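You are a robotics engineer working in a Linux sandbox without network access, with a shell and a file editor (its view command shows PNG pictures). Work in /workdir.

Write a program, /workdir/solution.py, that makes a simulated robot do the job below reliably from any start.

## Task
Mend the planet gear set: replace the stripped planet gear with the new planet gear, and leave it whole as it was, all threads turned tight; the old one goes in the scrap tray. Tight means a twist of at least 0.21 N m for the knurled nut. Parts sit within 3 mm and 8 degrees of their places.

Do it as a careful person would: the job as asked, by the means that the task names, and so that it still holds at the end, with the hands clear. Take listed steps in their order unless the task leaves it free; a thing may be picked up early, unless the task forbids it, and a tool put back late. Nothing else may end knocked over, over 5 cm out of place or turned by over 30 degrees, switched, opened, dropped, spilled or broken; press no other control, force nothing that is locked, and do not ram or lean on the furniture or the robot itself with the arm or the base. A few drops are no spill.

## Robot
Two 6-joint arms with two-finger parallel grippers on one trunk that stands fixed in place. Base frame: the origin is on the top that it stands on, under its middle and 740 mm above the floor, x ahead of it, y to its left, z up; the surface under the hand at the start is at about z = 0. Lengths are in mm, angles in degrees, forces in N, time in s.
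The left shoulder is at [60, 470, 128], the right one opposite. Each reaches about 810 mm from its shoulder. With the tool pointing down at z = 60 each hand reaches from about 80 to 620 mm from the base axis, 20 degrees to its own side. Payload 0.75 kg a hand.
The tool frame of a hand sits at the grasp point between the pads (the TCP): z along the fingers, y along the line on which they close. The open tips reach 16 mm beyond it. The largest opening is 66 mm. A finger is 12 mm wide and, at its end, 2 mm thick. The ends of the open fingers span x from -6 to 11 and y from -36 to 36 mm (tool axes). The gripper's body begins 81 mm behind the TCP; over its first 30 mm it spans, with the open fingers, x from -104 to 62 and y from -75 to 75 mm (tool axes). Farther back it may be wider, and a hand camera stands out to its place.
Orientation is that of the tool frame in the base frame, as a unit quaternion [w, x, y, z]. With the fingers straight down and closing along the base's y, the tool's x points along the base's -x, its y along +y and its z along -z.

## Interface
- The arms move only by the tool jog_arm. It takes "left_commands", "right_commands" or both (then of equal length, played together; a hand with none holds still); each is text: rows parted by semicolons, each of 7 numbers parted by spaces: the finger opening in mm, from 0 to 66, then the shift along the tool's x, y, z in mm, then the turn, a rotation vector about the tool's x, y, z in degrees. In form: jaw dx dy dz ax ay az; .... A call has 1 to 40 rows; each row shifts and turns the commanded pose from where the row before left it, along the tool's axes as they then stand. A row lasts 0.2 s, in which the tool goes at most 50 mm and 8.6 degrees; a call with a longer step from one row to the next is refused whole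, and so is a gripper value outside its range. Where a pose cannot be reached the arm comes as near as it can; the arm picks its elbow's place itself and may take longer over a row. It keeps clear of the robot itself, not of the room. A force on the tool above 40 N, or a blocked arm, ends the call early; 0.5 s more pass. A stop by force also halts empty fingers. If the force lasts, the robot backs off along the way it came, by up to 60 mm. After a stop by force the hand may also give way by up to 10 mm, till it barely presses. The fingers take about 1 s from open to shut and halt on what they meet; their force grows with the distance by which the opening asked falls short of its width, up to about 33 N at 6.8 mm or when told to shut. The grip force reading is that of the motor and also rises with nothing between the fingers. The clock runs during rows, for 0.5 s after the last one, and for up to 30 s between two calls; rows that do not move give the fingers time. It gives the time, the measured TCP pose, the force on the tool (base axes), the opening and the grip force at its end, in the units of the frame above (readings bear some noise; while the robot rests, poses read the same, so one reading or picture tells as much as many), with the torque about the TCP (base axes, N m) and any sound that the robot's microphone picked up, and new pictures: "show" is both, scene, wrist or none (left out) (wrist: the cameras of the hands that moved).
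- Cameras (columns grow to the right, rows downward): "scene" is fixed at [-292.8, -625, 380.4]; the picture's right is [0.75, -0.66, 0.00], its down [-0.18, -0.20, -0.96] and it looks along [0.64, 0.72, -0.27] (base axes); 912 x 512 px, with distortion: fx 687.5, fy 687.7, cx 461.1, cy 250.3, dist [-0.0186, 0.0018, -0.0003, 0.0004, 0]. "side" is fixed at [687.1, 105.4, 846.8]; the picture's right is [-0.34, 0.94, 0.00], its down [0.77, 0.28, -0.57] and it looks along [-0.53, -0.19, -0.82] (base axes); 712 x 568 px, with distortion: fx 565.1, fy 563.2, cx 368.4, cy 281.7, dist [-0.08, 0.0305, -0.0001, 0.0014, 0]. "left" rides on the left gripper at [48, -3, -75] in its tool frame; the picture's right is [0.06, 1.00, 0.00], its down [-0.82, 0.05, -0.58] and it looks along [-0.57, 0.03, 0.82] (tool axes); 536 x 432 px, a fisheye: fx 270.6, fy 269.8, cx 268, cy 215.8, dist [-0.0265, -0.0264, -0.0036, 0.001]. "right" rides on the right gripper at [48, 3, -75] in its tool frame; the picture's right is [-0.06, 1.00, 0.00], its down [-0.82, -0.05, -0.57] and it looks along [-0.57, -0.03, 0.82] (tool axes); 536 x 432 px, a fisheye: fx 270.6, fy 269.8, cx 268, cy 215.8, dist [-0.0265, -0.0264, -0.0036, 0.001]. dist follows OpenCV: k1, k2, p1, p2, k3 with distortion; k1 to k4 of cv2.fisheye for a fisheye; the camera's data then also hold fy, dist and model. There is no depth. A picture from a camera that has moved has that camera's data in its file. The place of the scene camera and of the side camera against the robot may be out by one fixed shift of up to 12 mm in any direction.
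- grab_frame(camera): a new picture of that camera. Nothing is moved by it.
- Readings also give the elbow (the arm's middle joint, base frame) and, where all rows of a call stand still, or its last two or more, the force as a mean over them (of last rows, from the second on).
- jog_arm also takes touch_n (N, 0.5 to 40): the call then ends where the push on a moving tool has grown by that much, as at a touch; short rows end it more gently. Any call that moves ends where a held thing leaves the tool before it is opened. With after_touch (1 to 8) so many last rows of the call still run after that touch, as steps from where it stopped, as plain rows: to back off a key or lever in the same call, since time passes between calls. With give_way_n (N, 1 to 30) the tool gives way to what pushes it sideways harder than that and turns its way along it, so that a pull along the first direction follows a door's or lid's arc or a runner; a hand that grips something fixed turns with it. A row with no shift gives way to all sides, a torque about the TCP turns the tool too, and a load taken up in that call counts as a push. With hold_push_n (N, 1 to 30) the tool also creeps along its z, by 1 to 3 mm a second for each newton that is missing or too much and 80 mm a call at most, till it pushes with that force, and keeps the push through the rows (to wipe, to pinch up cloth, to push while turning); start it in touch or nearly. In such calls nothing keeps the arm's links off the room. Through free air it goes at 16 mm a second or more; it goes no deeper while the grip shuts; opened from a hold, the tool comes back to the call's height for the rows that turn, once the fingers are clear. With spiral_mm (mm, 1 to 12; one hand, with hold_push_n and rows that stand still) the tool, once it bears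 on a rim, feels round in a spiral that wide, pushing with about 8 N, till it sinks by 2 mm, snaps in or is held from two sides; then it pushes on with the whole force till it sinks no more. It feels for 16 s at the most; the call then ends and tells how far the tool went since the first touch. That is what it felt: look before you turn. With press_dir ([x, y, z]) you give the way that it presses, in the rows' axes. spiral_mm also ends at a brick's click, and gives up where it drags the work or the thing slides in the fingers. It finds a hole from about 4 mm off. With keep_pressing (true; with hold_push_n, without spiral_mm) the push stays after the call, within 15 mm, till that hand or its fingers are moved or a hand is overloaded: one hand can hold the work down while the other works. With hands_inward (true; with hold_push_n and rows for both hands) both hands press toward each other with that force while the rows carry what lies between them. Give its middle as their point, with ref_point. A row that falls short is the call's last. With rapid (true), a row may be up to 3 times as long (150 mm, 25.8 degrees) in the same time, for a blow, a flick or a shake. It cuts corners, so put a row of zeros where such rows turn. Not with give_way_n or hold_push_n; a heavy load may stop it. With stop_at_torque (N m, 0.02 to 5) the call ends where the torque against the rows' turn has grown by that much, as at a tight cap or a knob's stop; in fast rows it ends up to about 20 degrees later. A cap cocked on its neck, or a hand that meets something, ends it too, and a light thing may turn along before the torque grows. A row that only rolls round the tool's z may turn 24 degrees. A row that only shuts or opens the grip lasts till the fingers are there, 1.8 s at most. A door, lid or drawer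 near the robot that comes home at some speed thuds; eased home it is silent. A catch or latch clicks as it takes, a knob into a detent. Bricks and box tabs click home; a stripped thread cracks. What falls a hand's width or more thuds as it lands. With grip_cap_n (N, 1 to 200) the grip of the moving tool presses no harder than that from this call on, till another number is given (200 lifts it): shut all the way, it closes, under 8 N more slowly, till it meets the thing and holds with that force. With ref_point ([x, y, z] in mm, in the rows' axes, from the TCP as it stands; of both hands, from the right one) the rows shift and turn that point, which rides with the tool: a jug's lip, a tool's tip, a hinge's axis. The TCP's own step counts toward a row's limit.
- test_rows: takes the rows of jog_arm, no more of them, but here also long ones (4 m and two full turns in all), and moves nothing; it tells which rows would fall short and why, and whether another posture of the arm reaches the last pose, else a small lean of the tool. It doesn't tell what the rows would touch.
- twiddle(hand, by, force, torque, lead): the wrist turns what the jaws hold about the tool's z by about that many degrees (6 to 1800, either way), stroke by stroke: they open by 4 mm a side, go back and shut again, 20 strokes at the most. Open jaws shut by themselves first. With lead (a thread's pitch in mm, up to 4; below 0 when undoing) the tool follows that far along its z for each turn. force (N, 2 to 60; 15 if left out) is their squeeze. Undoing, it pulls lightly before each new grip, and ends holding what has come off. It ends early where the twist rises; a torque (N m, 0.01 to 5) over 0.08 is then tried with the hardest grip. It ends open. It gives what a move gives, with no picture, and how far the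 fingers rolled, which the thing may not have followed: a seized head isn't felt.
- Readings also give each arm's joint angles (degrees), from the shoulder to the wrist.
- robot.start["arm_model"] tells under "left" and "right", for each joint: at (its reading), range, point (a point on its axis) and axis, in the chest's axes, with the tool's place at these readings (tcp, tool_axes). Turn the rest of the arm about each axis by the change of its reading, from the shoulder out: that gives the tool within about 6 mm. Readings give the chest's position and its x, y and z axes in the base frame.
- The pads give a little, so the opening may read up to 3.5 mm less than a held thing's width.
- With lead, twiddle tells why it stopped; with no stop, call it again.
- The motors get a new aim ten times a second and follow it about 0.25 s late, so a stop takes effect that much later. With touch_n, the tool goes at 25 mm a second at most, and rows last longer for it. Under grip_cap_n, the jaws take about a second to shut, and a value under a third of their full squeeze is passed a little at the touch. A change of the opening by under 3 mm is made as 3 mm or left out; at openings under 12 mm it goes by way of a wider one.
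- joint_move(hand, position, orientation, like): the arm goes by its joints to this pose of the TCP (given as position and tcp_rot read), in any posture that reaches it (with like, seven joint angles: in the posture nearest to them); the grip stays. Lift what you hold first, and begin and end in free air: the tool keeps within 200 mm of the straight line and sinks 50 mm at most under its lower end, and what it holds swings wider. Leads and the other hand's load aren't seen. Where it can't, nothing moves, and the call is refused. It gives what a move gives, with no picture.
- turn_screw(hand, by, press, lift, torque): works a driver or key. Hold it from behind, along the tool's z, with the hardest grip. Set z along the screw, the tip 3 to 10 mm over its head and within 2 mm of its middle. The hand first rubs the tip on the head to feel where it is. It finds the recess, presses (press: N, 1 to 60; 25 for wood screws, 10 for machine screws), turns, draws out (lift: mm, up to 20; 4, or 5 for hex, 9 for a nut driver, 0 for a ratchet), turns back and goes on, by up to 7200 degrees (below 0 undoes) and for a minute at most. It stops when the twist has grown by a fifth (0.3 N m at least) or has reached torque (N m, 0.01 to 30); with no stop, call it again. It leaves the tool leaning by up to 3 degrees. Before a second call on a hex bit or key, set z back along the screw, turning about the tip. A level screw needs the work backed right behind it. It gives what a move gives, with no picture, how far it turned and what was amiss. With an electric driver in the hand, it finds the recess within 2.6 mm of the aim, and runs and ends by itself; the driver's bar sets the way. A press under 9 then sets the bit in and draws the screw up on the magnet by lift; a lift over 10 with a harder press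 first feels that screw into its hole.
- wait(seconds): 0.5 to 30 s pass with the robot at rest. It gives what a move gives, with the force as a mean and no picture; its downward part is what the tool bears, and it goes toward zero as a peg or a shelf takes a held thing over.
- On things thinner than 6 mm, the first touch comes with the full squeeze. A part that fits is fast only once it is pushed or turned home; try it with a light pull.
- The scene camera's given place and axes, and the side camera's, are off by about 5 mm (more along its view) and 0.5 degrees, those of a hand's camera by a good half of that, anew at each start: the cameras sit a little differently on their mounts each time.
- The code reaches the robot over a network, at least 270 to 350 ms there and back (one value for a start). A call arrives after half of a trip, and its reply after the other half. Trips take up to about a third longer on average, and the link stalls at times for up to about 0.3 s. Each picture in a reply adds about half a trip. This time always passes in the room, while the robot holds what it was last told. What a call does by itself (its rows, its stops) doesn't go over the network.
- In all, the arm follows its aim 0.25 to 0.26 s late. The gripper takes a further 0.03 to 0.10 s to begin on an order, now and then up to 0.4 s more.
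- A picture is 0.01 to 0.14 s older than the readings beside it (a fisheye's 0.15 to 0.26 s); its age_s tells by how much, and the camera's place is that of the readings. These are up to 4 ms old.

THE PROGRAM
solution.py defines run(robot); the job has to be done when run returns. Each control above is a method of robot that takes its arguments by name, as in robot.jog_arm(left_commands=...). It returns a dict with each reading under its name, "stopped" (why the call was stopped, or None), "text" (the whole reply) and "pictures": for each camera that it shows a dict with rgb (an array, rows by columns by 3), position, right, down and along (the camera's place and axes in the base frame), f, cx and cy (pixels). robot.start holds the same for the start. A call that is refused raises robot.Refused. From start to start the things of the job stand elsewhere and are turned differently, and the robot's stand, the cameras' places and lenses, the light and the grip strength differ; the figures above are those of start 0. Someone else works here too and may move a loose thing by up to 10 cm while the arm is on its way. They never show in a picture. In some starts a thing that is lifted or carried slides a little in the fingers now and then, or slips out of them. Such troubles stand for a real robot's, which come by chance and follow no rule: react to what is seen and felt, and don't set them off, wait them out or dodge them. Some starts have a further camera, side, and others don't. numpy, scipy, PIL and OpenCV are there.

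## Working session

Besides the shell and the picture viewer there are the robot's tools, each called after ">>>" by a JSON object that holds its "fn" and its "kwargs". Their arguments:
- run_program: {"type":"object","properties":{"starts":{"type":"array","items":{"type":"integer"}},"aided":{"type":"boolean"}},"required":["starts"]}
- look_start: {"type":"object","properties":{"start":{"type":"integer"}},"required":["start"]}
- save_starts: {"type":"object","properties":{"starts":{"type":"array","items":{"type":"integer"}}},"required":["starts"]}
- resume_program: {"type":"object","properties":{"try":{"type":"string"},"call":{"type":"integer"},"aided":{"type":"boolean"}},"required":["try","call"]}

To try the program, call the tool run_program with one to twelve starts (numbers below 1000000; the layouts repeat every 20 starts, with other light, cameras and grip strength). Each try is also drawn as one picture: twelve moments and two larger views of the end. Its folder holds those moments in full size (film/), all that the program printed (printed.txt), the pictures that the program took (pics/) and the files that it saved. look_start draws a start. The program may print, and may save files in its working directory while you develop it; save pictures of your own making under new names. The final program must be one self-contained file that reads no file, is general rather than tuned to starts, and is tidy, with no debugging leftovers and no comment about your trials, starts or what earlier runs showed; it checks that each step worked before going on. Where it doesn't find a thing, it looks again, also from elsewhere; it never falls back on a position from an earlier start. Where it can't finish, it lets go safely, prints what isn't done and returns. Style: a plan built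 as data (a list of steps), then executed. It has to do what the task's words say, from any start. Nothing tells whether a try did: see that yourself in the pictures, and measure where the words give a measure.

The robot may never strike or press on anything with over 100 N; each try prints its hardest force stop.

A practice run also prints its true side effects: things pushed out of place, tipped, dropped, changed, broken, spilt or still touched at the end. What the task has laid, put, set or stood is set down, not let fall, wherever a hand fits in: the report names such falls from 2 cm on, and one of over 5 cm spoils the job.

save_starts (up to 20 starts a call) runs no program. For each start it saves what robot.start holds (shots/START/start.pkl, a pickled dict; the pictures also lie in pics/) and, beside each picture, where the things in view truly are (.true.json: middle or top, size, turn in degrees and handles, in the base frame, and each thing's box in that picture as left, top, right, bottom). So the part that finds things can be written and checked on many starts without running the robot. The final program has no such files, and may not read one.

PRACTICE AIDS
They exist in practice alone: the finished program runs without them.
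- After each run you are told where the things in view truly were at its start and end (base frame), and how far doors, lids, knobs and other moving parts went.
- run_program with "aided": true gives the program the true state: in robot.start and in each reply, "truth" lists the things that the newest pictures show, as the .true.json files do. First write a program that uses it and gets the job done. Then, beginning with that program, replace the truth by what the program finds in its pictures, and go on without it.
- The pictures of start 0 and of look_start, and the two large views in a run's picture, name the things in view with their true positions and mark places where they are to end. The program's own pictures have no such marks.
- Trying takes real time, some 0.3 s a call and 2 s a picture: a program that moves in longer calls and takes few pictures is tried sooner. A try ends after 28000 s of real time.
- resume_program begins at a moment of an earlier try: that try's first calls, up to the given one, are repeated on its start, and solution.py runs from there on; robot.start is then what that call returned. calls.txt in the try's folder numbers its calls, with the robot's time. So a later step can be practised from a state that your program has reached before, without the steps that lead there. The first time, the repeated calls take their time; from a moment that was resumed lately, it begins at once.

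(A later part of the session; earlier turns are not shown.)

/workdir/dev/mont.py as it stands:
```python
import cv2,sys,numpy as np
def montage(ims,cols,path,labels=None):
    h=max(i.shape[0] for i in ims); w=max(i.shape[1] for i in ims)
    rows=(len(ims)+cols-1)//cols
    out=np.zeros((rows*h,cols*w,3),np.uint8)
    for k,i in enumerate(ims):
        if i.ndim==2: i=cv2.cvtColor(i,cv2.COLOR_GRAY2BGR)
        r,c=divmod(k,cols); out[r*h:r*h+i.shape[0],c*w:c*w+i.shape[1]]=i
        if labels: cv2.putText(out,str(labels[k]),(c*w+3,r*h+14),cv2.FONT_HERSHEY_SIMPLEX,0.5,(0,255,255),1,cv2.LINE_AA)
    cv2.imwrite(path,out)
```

>>> {"fn": "run_program", "kwargs": {"starts": [11211,22312,33413,44514,55615,66716,77817,88918,99019,123400,234501,345607]}}

```text
start 11211: the program ran to its end; ended at 750 s after 349 calls; force stops 0; side effects: none; picture: runs/039_start11211/film.png
truly, at the start (base frame, mm): planet gear middle [184.0, 20.0, 53.0], turned -90.0 degrees; planet gear middle [133.0, 49.0, 53.0], turned -90.0 degrees; planet gear middle [248.0, -127.0, 7.0], turned -76.0 degrees; gear retainer middle [159.0, 20.0, 67.0], turned -90.0 degrees; brass collar middle [150.0, 20.0, 78.0], turned -90.0 degrees; knurled nut middle [150.0, 20.0, 89.0], turned -90.0 degrees; stripped planet gear middle [133.0, -9.0, 53.0], turned -90.0 degrees; scrap scrap tray top [130.0, 250.0, 4.0], turned -90.0 degrees; leaflet middle [398.0, -101.0, 133.0], turned -92.0 degrees; planet carrier middle [150.0, 20.0, 55.0], turned -90.0 degrees; scrap tray middle [130.0, 250.0, 18.0], turned -90.0 degrees
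truly, at the end (base frame, mm): planet gear middle [184.0, 19.0, 53.0], turned -91.0 degrees; planet gear middle [134.0, 50.0, 53.0], turned -91.0 degrees; planet gear middle [133.0, -9.0, 53.0], turned -107.0 degrees; gear retainer middle [159.0, 20.0, 67.0], turned -92.0 degrees; brass collar middle [150.0, 20.0, 78.0], turned -108.0 degrees; knurled nut middle [150.0, 20.0, 89.0], turned 148.0 degrees; stripped planet gear middle [133.0, 249.0, 11.0], turned 166.0 degrees; scrap scrap tray top [130.0, 250.0, 4.0], turned -90.0 degrees; scrap tray middle [130.0, 250.0, 18.0], turned -90.0 degrees; leaflet middle [398.0, -101.0, 133.0], turned -92.0 degrees; planet carrier middle [150.0, 20.0, 55.0], turned -91.0 degrees
The gear set is mended.

start 22312: the program ran to its end; ended at 772 s after 397 calls; force stops 0; side effects: none; picture: runs/039_start22312/film.png
truly, at the start (base frame, mm): planet gear middle [284.0, -130.0, 53.0], turned -90.0 degrees; planet gear middle [233.0, -101.0, 53.0], turned -90.0 degrees; planet gear middle [377.0, -55.0, 7.0], turned -69.0 degrees; gear retainer middle [258.0, -130.0, 67.0], turned -90.0 degrees; brass collar middle [250.0, -130.0, 78.0], turned -90.0 degrees; knurled nut middle [250.0, -130.0, 89.0], turned -90.0 degrees; stripped planet gear middle [233.0, -159.0, 53.0], turned -90.0 degrees; scrap scrap tray top [230.0, 100.0, 4.0], turned -90.0 degrees; planet carrier middle [250.0, -130.0, 55.0], turned -90.0 degrees; scrap tray middle [230.0, 100.0, 18.0], turned -90.0 degrees; leaflet middle [554.0, -80.0, 133.0], turned -83.0 degrees
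truly, at the end (base frame, mm): planet gear middle [284.0, -131.0, 53.0], turned -91.0 degrees; planet gear middle [233.0, -101.0, 53.0], turned -91.0 degrees; planet gear middle [233.0, -159.0, 53.0], turned -86.0 degrees; gear retainer middle [259.0, -130.0, 67.0], turned -92.0 degrees; brass collar middle [250.0, -130.0, 78.0], turned -36.0 degrees; knurled nut middle [250.0, -130.0, 89.0], turned 71.0 degrees; stripped planet gear middle [230.0, 96.0, 11.0], turned -30.0 degrees; scrap scrap tray top [230.0, 100.0, 4.0], turned -90.0 degrees; planet carrier middle [250.0, -130.0, 55.0], turned -91.0 degrees; scrap tray middle [230.0, 100.0, 18.0], turned -90.0 degrees; leaflet middle [554.0, -80.0, 133.0], turned -83.0 degrees
The gear set is mended.

start 33413: the program ran to its end; ended at 733 s after 374 calls; force stops 0; side effects: none; picture: runs/039_start33413/film.png
truly, at the start (base frame, mm): planet gear middle [234.0, -30.0, 53.0], turned -90.0 degrees; planet gear middle [183.0, -1.0, 53.0], turned -90.0 degrees; planet gear middle [266.0, -191.0, 7.0], turned -92.0 degrees; gear retainer middle [208.0, -30.0, 67.0], turned -90.0 degrees; brass collar middle [200.0, -30.0, 78.0], turned -90.0 degrees; knurled nut middle [200.0, -30.0, 89.0], turned -90.0 degrees; stripped planet gear middle [183.0, -59.0, 53.0], turned -90.0 degrees; scrap scrap tray top [180.0, 200.0, 4.0], turned -90.0 degrees; leaflet middle [467.0, -111.0, 133.0], turned -86.0 degrees; planet carrier middle [200.0, -30.0, 55.0], turned -90.0 degrees; scrap tray middle [180.0, 200.0, 18.0], turned -90.0 degrees
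truly, at the end (base frame, mm): planet gear middle [234.0, -31.0, 53.0], turned -91.0 degrees; planet gear middle [184.0, -1.0, 53.0], turned -91.0 degrees; planet gear middle [183.0, -59.0, 53.0], turned -49.0 degrees; gear retainer middle [209.0, -30.0, 67.0], turned -92.0 degrees; brass collar middle [200.0, -30.0, 78.0], turned -83.0 degrees; knurled nut middle [200.0, -30.0, 89.0], turned 60.0 degrees; stripped planet gear middle [179.0, 198.0, 11.0], turned -49.0 degrees; scrap scrap tray top [180.0, 200.0, 4.0], turned -90.0 degrees; scrap tray middle [180.0, 200.0, 18.0], turned -90.0 degrees; planet carrier middle [200.0, -30.0, 55.0], turned -91.0 degrees; leaflet middle [467.0, -111.0, 133.0], turned -86.0 degrees
The gear set is mended.

start 44514: the program ran to its end; ended at 698 s after 350 calls; force stops 0; side effects: none; picture: runs/039_start44514/film.png
truly, at the start (base frame, mm): planet gear middle [334.0, 20.0, 53.0], turned -90.0 degrees; planet gear middle [283.0, 49.0, 53.0], turned -90.0 degrees; planet gear middle [241.0, -248.0, 7.0], turned -58.0 degrees; gear retainer middle [309.0, 20.0, 67.0], turned -90.0 degrees; brass collar middle [300.0, 20.0, 78.0], turned -90.0 degrees; knurled nut middle [300.0, 20.0, 89.0], turned -90.0 degrees; stripped planet gear middle [283.0, -10.0, 53.0], turned -90.0 degrees; scrap scrap tray top [280.0, 250.0, 4.0], turned -90.0 degrees; planet carrier middle [300.0, 20.0, 55.0], turned -90.0 degrees; scrap tray middle [280.0, 250.0, 18.0], turned -90.0 degrees; leaflet middle [548.0, 7.0, 133.0], turned -89.0 degrees
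truly, at the end (base frame, mm): planet gear middle [334.0, 19.0, 53.0], turned -91.0 degrees; planet gear middle [283.0, 50.0, 53.0], turned -91.0 degrees; planet gear middle [283.0, -9.0, 53.0], turned -15.0 degrees; gear retainer middle [309.0, 20.0, 67.0], turned -92.0 degrees; brass collar middle [300.0, 20.0, 78.0], turned -167.0 degrees; knurled nut middle [300.0, 20.0, 89.0], turned 128.0 degrees; stripped planet gear middle [280.0, 246.0, 11.0], turned -151.0 degrees; scrap scrap tray top [280.0, 250.0, 4.0], turned -90.0 degrees; scrap tray middle [280.0, 250.0, 18.0], turned -90.0 degrees; planet carrier middle [300.0, 20.0, 55.0], turned -91.0 degrees
The gear set is mended.

start 55615: the program ran to its end; ended at 672 s after 336 calls; force stops 0; side effects: none; picture: runs/039_start55615/film.png
truly, at the start (base frame, mm): planet gear middle [184.0, -30.0, 53.0], turned -90.0 degrees; planet gear middle [133.0, -1.0, 53.0], turned -90.0 degrees; planet gear middle [122.0, -190.0, 7.0], turned 145.0 degrees; gear retainer middle [158.0, -30.0, 67.0], turned -90.0 degrees; brass collar middle [150.0, -30.0, 78.0], turned -90.0 degrees; knurled nut middle [150.0, -30.0, 89.0], turned -90.0 degrees; stripped planet gear middle [133.0, -59.0, 53.0], turned -90.0 degrees; scrap scrap tray top [130.0, 200.0, 4.0], turned -90.0 degrees; leaflet middle [424.0, -91.0, 133.0], turned -103.0 degrees; planet carrier middle [150.0, -30.0, 55.0], turned -90.0 degrees; scrap tray middle [130.0, 200.0, 18.0], turned -90.0 degrees
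truly, at the end (base frame, mm): planet gear middle [184.0, -31.0, 53.0], turned -91.0 degrees; planet gear middle [134.0, -1.0, 53.0], turned -91.0 degrees; planet gear middle [133.0, -59.0, 53.0], turned 158.0 degrees; gear retainer middle [159.0, -30.0, 67.0], turned -92.0 degrees; brass collar middle [150.0, -30.0, 78.0], turned -77.0 degrees; knurled nut middle [150.0, -30.0, 89.0], turned 56.0 degrees; stripped planet gear middle [132.0, 199.0, 11.0], turned -149.0 degrees; scrap scrap tray top [130.0, 200.0, 4.0], turned -90.0 degrees; scrap tray middle [130.0, 200.0, 18.0], turned -90.0 degrees; leaflet middle [424.0, -91.0, 133.0], turned -103.0 degrees; planet carrier middle [150.0, -30.0, 55.0], turned -91.0 degrees
The gear set is mended.

start 66716: the program ran to its end; ended at 741 s after 353 calls; force stops 0; side effects: none; picture: runs/039_start66716/film.png
truly, at the start (base frame, mm): planet gear middle [234.0, 20.0, 53.0], turned -90.0 degrees; planet gear middle [183.0, 49.0, 53.0], turned -90.0 degrees; planet gear middle [227.0, 129.0, 7.0], turned 64.0 degrees; gear retainer middle [209.0, 20.0, 67.0], turned -90.0 degrees; brass collar middle [200.0, 20.0, 78.0], turned -90.0 degrees; knurled nut middle [200.0, 20.0, 89.0], turned -90.0 degrees; stripped planet gear middle [183.0, -9.0, 53.0], turned -90.0 degrees; scrap scrap tray top [180.0, 250.0, 4.0], turned -90.0 degrees; leaflet middle [451.0, -34.0, 133.0], turned -90.0 degrees; planet carrier middle [200.0, 20.0, 55.0], turned -90.0 degrees; scrap tray middle [180.0, 250.0, 18.0], turned -90.0 degrees
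truly, at the end (base frame, mm): planet gear middle [234.0, 19.0, 53.0], turned -91.0 degrees; planet gear middle [184.0, 49.0, 53.0], turned -91.0 degrees; planet gear middle [183.0, -9.0, 53.0], turned -162.0 degrees; gear retainer middle [209.0, 20.0, 67.0], turned -92.0 degrees; brass collar middle [200.0, 20.0, 78.0], turned -93.0 degrees; knurled nut middle [200.0, 20.0, 89.0], turned 129.0 degrees; stripped planet gear middle [181.0, 248.0, 11.0], turned 165.0 degrees; scrap scrap tray top [180.0, 250.0, 4.0], turned -90.0 degrees; scrap tray middle [180.0, 250.0, 18.0], turned -90.0 degrees; planet carrier middle [200.0, 20.0, 55.0], turned -91.0 degrees; leaflet middle [451.0, -34.0, 133.0], turned -90.0 degrees
The gear set is mended.

start 77817: the program ran to its end; ended at 784 s after 386 calls; force stops 0; side effects: none; picture: runs/039_start77817/film.png
truly, at the start (base frame, mm): planet gear middle [334.0, 20.0, 53.0], turned -90.0 degrees; planet gear middle [283.0, 49.0, 53.0], turned -90.0 degrees; planet gear middle [122.0, -219.0, 7.0], turned 176.0 degrees; gear retainer middle [309.0, 20.0, 67.0], turned -90.0 degrees; brass collar middle [300.0, 20.0, 78.0], turned -90.0 degrees; knurled nut middle [300.0, 20.0, 89.0], turned -90.0 degrees; stripped planet gear middle [283.0, -10.0, 53.0], turned -90.0 degrees; scrap scrap tray top [280.0, 250.0, 4.0], turned -90.0 degrees; scrap tray middle [280.0, 250.0, 18.0], turned -90.0 degrees; planet carrier middle [300.0, 20.0, 55.0], turned -90.0 degrees; leaflet middle [540.0, 34.0, 133.0], turned -109.0 degrees
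truly, at the end (base frame, mm): planet gear middle [334.0, 19.0, 53.0], turned -91.0 degrees; planet gear middle [284.0, 50.0, 53.0], turned -91.0 degrees; planet gear middle [282.0, -9.0, 53.0], turned 159.0 degrees; gear retainer middle [308.0, 20.0, 67.0], turned -92.0 degrees; brass collar middle [300.0, 20.0, 78.0], turned -151.0 degrees; knurled nut middle [300.0, 20.0, 89.0], turned 119.0 degrees; stripped planet gear middle [283.0, 249.0, 11.0], turned -148.0 degrees; scrap scrap tray top [280.0, 250.0, 4.0], turned -90.0 degrees; scrap tray middle [280.0, 250.0, 18.0], turned -90.0 degrees; planet carrier middle [300.0, 20.0, 55.0], turned -91.0 degrees; leaflet middle [540.0, 34.0, 133.0], turned -109.0 degrees
The gear set is mended.

start 88918: the program ran to its end; ended at 766 s after 364 calls; force stops 0; side effects: none; picture: runs/039_start88918/film.png
truly, at the start (base frame, mm): planet gear middle [184.0, 20.0, 53.0], turned -90.0 degrees; planet gear middle [133.0, 49.0, 53.0], turned -90.0 degrees; planet gear middle [134.0, -115.0, 7.0], turned -95.0 degrees; gear retainer middle [159.0, 20.0, 67.0], turned -90.0 degrees; brass collar middle [150.0, 20.0, 78.0], turned -90.0 degrees; knurled nut middle [150.0, 20.0, 89.0], turned -90.0 degrees; stripped planet gear middle [133.0, -9.0, 53.0], turned -90.0 degrees; scrap scrap tray top [130.0, 250.0, 4.0], turned -90.0 degrees; leaflet middle [410.0, 44.0, 133.0], turned -94.0 degrees; planet carrier middle [150.0, 20.0, 55.0], turned -90.0 degrees; scrap tray middle [130.0, 250.0, 18.0], turned -90.0 degrees
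truly, at the end (base frame, mm): planet gear middle [184.0, 19.0, 53.0], turned -91.0 degrees; planet gear middle [134.0, 49.0, 53.0], turned -91.0 degrees; planet gear middle [132.0, -9.0, 53.0], turned -81.0 degrees; gear retainer middle [159.0, 20.0, 67.0], turned -92.0 degrees; brass collar middle [150.0, 20.0, 78.0], turned -106.0 degrees; knurled nut middle [150.0, 20.0, 89.0], turned 85.0 degrees; stripped planet gear middle [133.0, 248.0, 11.0], turned -149.0 degrees; scrap scrap tray top [130.0, 250.0, 4.0], turned -90.0 degrees; scrap tray middle [130.0, 250.0, 18.0], turned -90.0 degrees; leaflet middle [410.0, 44.0, 133.0], turned -94.0 degrees; planet carrier middle [150.0, 20.0, 55.0], turned -91.0 degrees
The gear set is mended.

start 99019: the program ran to its end; ended at 736 s after 356 calls; force stops 0; side effects: none; picture: runs/039_start99019/film.png
truly, at the start (base frame, mm): planet gear middle [184.0, -80.0, 53.0], turned -90.0 degrees; planet gear middle [133.0, -51.0, 53.0], turned -90.0 degrees; planet gear middle [277.0, -253.0, 7.0], turned 21.0 degrees; gear retainer middle [158.0, -80.0, 67.0], turned -90.0 degrees; brass collar middle [150.0, -80.0, 78.0], turned -90.0 degrees; knurled nut middle [150.0, -80.0, 89.0], turned -90.0 degrees; stripped planet gear middle [133.0, -109.0, 53.0], turned -90.0 degrees; scrap scrap tray top [130.0, 150.0, 4.0], turned -90.0 degrees; leaflet middle [443.0, -140.0, 133.0], turned -85.0 degrees; planet carrier middle [150.0, -80.0, 55.0], turned -90.0 degrees
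truly, at the end (base frame, mm): planet gear middle [184.0, -81.0, 53.0], turned -91.0 degrees; planet gear middle [134.0, -50.0, 53.0], turned -91.0 degrees; planet gear middle [133.0, -109.0, 53.0], turned 81.0 degrees; gear retainer middle [159.0, -80.0, 67.0], turned -92.0 degrees; brass collar middle [150.0, -80.0, 78.0], turned -80.0 degrees; knurled nut middle [150.0, -80.0, 89.0], turned 103.0 degrees; stripped planet gear middle [129.0, 147.0, 11.0], turned -120.0 degrees; scrap scrap tray top [130.0, 150.0, 4.0], turned -90.0 degrees; scrap tray middle [130.0, 150.0, 18.0], turned -90.0 degrees; planet carrier middle [150.0, -80.0, 55.0], turned -91.0 degrees; leaflet middle [443.0, -140.0, 133.0], turned -85.0 degrees
The gear set is mended.

start 123400: the program ran to its end; ended at 696 s after 362 calls; force stops 0; side effects: none; picture: runs/039_start123400/film.png
truly, at the start (base frame, mm): planet gear middle [334.0, -80.0, 53.0], turned -90.0 degrees; planet gear middle [283.0, -51.0, 53.0], turned -90.0 degrees; planet gear middle [134.0, -170.0, 7.0], turned 123.0 degrees; gear retainer middle [308.0, -80.0, 67.0], turned -90.0 degrees; brass collar middle [300.0, -80.0, 78.0], turned -90.0 degrees; knurled nut middle [300.0, -80.0, 89.0], turned -90.0 degrees; stripped planet gear middle [283.0, -109.0, 53.0], turned -90.0 degrees; scrap scrap tray top [280.0, 150.0, 4.0], turned -90.0 degrees; scrap tray middle [280.0, 150.0, 18.0], turned -90.0 degrees; planet carrier middle [300.0, -80.0, 55.0], turned -90.0 degrees; leaflet middle [590.0, 0.0, 133.0], turned -82.0 degrees
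truly, at the end (base frame, mm): planet gear middle [334.0, -81.0, 53.0], turned -91.0 degrees; planet gear middle [283.0, -51.0, 53.0], turned -91.0 degrees; planet gear middle [283.0, -109.0, 53.0], turned 137.0 degrees; gear retainer middle [309.0, -80.0, 67.0], turned -92.0 degrees; brass collar middle [300.0, -80.0, 78.0], turned -91.0 degrees; knurled nut middle [300.0, -80.0, 89.0], turned 56.0 degrees; stripped planet gear middle [281.0, 147.0, 11.0], turned -30.0 degrees; scrap scrap tray top [280.0, 150.0, 4.0], turned -90.0 degrees; scrap tray middle [280.0, 150.0, 18.0], turned -90.0 degrees; planet carrier middle [300.0, -80.0, 55.0], turned -91.0 degrees
The gear set is mended.

start 234501: the program ran to its end; ended at 725 s after 361 calls; force stops 0; side effects: none; picture: runs/039_start234501/film.png
truly, at the start (base frame, mm): planet gear middle [334.0, -80.0, 53.0], turned -90.0 degrees; planet gear middle [283.0, -51.0, 53.0], turned -90.0 degrees; planet gear middle [118.0, -125.0, 7.0], turned 105.0 degrees; gear retainer middle [308.0, -80.0, 67.0], turned -90.0 degrees; brass collar middle [300.0, -80.0, 78.0], turned -90.0 degrees; knurled nut middle [300.0, -80.0, 89.0], turned -90.0 degrees; stripped planet gear middle [283.0, -110.0, 53.0], turned -90.0 degrees; scrap scrap tray top [280.0, 150.0, 4.0], turned -90.0 degrees; leaflet middle [479.0, -208.0, 133.0], turned -92.0 degrees; planet carrier middle [300.0, -80.0, 55.0], turned -90.0 degrees; scrap tray middle [280.0, 150.0, 18.0], turned -90.0 degrees
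truly, at the end (base frame, mm): planet gear middle [334.0, -81.0, 53.0], turned -91.0 degrees; planet gear middle [284.0, -51.0, 53.0], turned -91.0 degrees; planet gear middle [283.0, -109.0, 53.0], turned 119.0 degrees; gear retainer middle [309.0, -80.0, 67.0], turned -92.0 degrees; brass collar middle [300.0, -80.0, 78.0], turned -92.0 degrees; knurled nut middle [300.0, -80.0, 89.0], turned -171.0 degrees; stripped planet gear middle [281.0, 149.0, 11.0], turned -45.0 degrees; scrap scrap tray top [280.0, 150.0, 4.0], turned -90.0 degrees; scrap tray middle [280.0, 150.0, 18.0], turned -90.0 degrees; leaflet middle [479.0, -208.0, 133.0], turned -92.0 degrees; planet carrier middle [300.0, -80.0, 55.0], turned -91.0 degrees
The gear set is mended.

start 345607: the program ran to its end; ended at 703 s after 357 calls; force stops 0; side effects: none; picture: runs/039_start345607/film.png
truly, at the start (base frame, mm): planet gear middle [334.0, -80.0, 53.0], turned -90.0 degrees; planet gear middle [283.0, -51.0, 53.0], turned -90.0 degrees; planet gear middle [106.0, -149.0, 7.0], turned 81.0 degrees; gear retainer middle [308.0, -80.0, 67.0], turned -90.0 degrees; brass collar middle [300.0, -80.0, 78.0], turned -90.0 degrees; knurled nut middle [300.0, -80.0, 89.0], turned -90.0 degrees; stripped planet gear middle [283.0, -110.0, 53.0], turned -90.0 degrees; scrap scrap tray top [280.0, 150.0, 4.0], turned -90.0 degrees; planet carrier middle [300.0, -80.0, 55.0], turned -90.0 degrees; scrap tray middle [280.0, 150.0, 18.0], turned -90.0 degrees; leaflet middle [562.0, -6.0, 133.0], turned -105.0 degrees
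truly, at the end (base frame, mm): planet gear middle [334.0, -81.0, 53.0], turned -91.0 degrees; planet gear middle [283.0, -51.0, 53.0], turned -91.0 degrees; planet gear middle [283.0, -109.0, 53.0], turned 95.0 degrees; gear retainer middle [308.0, -80.0, 67.0], turned -92.0 degrees; brass collar middle [300.0, -80.0, 78.0], turned -91.0 degrees; knurled nut middle [300.0, -80.0, 89.0], turned 69.0 degrees; stripped planet gear middle [284.0, 148.0, 11.0], turned -24.0 degrees; scrap scrap tray top [280.0, 150.0, 4.0], turned -90.0 degrees; scrap tray middle [280.0, 150.0, 18.0], turned -90.0 degrees; planet carrier middle [300.0, -80.0, 55.0], turned -91.0 degrees
The gear set is mended.
```

```bash
cd /workdir && cmp solution.py runs/039_start345607/solution.py && echo same && python - <<'E'
import sys,cv2,glob;sys.path.insert(0,'dev')
from mont import montage
D=sorted(glob.glob('runs/039_start*'));ims=[]
for d in D:
    im=cv2.imread(sorted(glob.glob(d+'/pics/*.png'))[-1]);ims.append(cv2.resize(im[20:260,148:388],(320,320),interpolation=cv2.INTER_CUBIC))
montage(ims,4,'/tmp/r.png',[d.split('start')[1] for d in D])
E
```

```text
same
```

View /tmp/r.png

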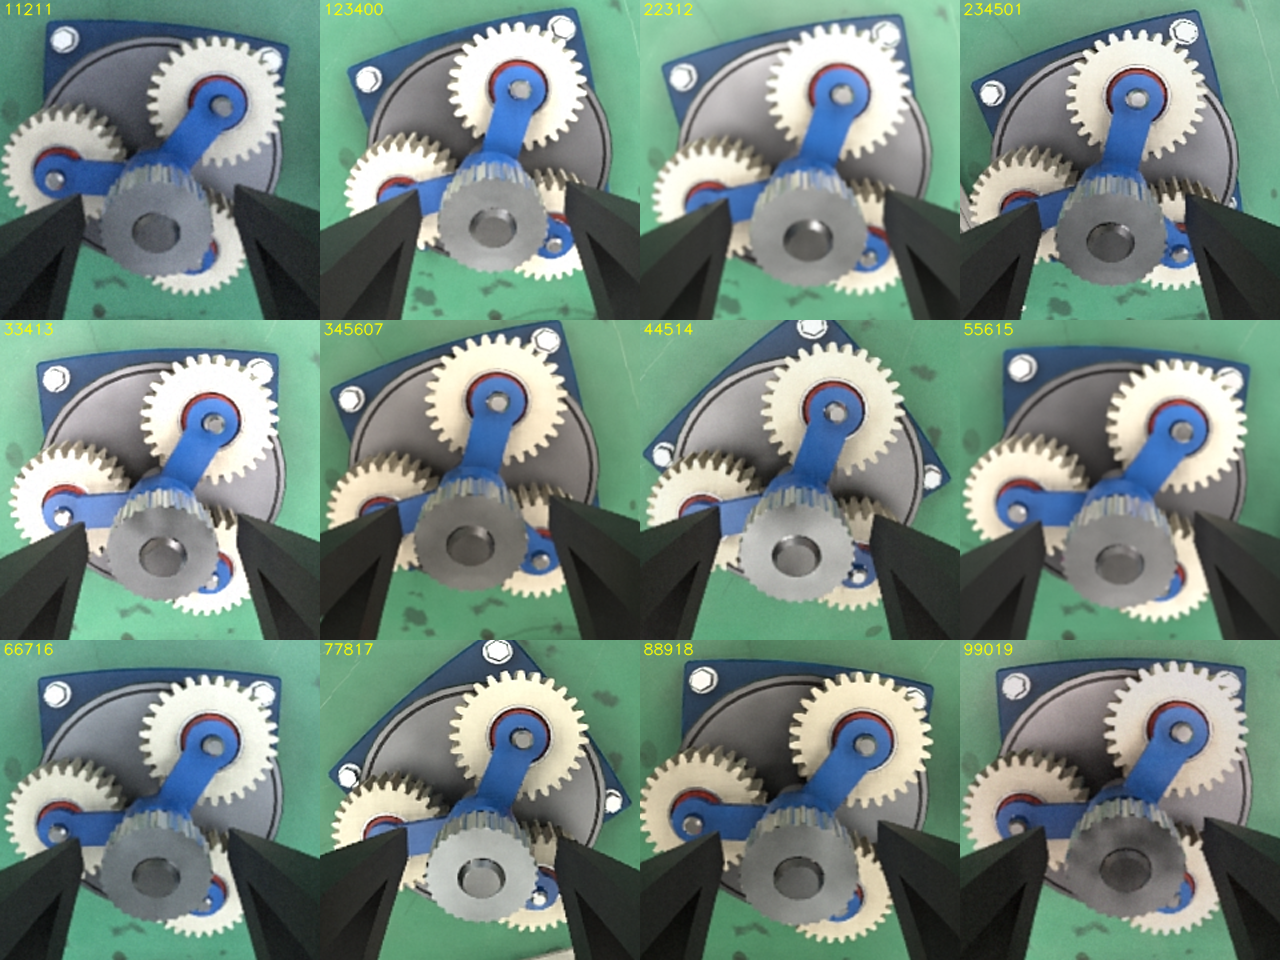

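View /workdir/runs/039_start77817/film.png

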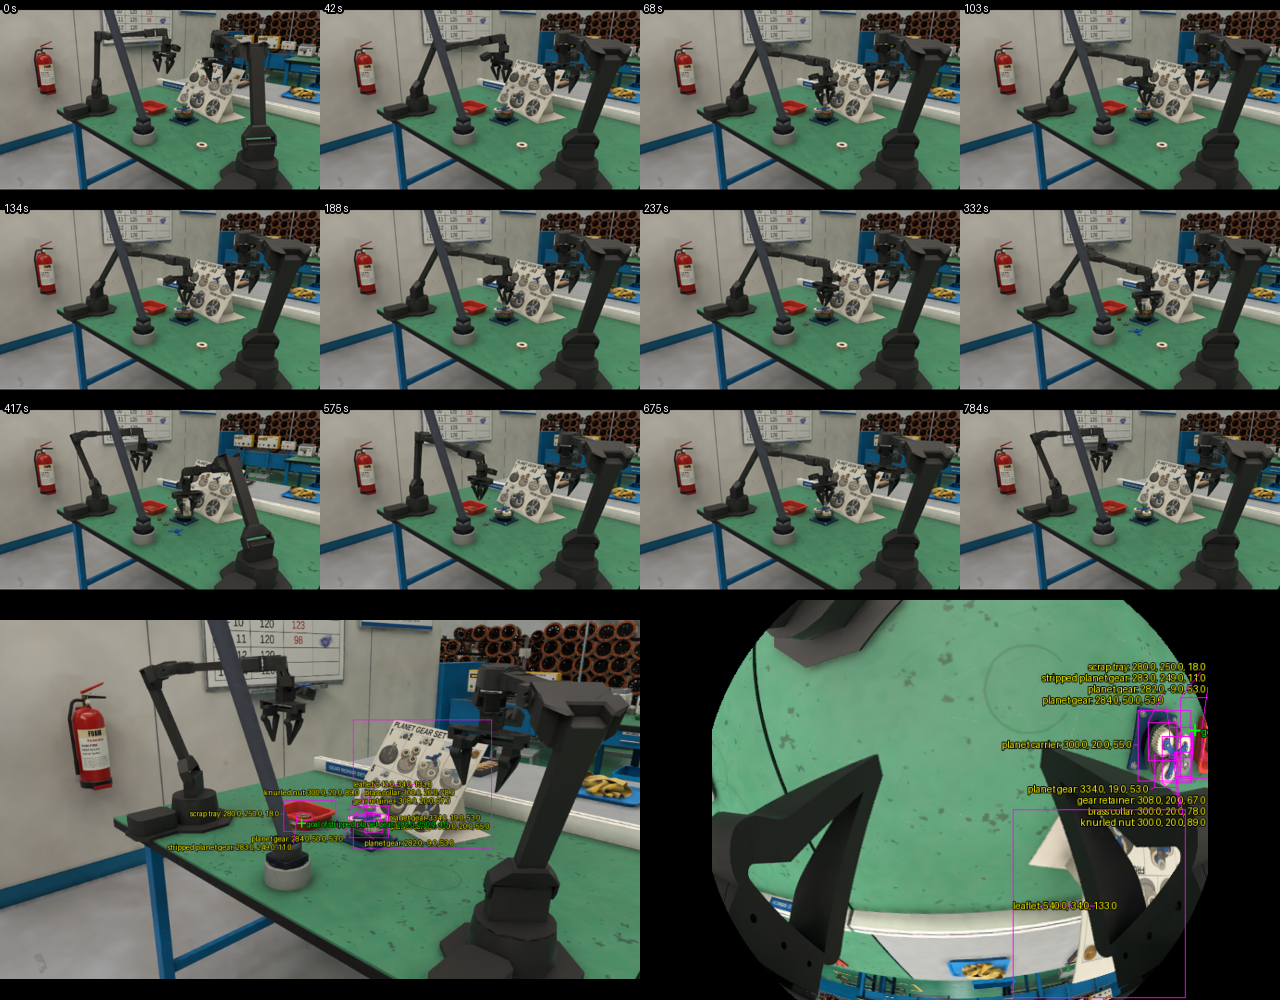

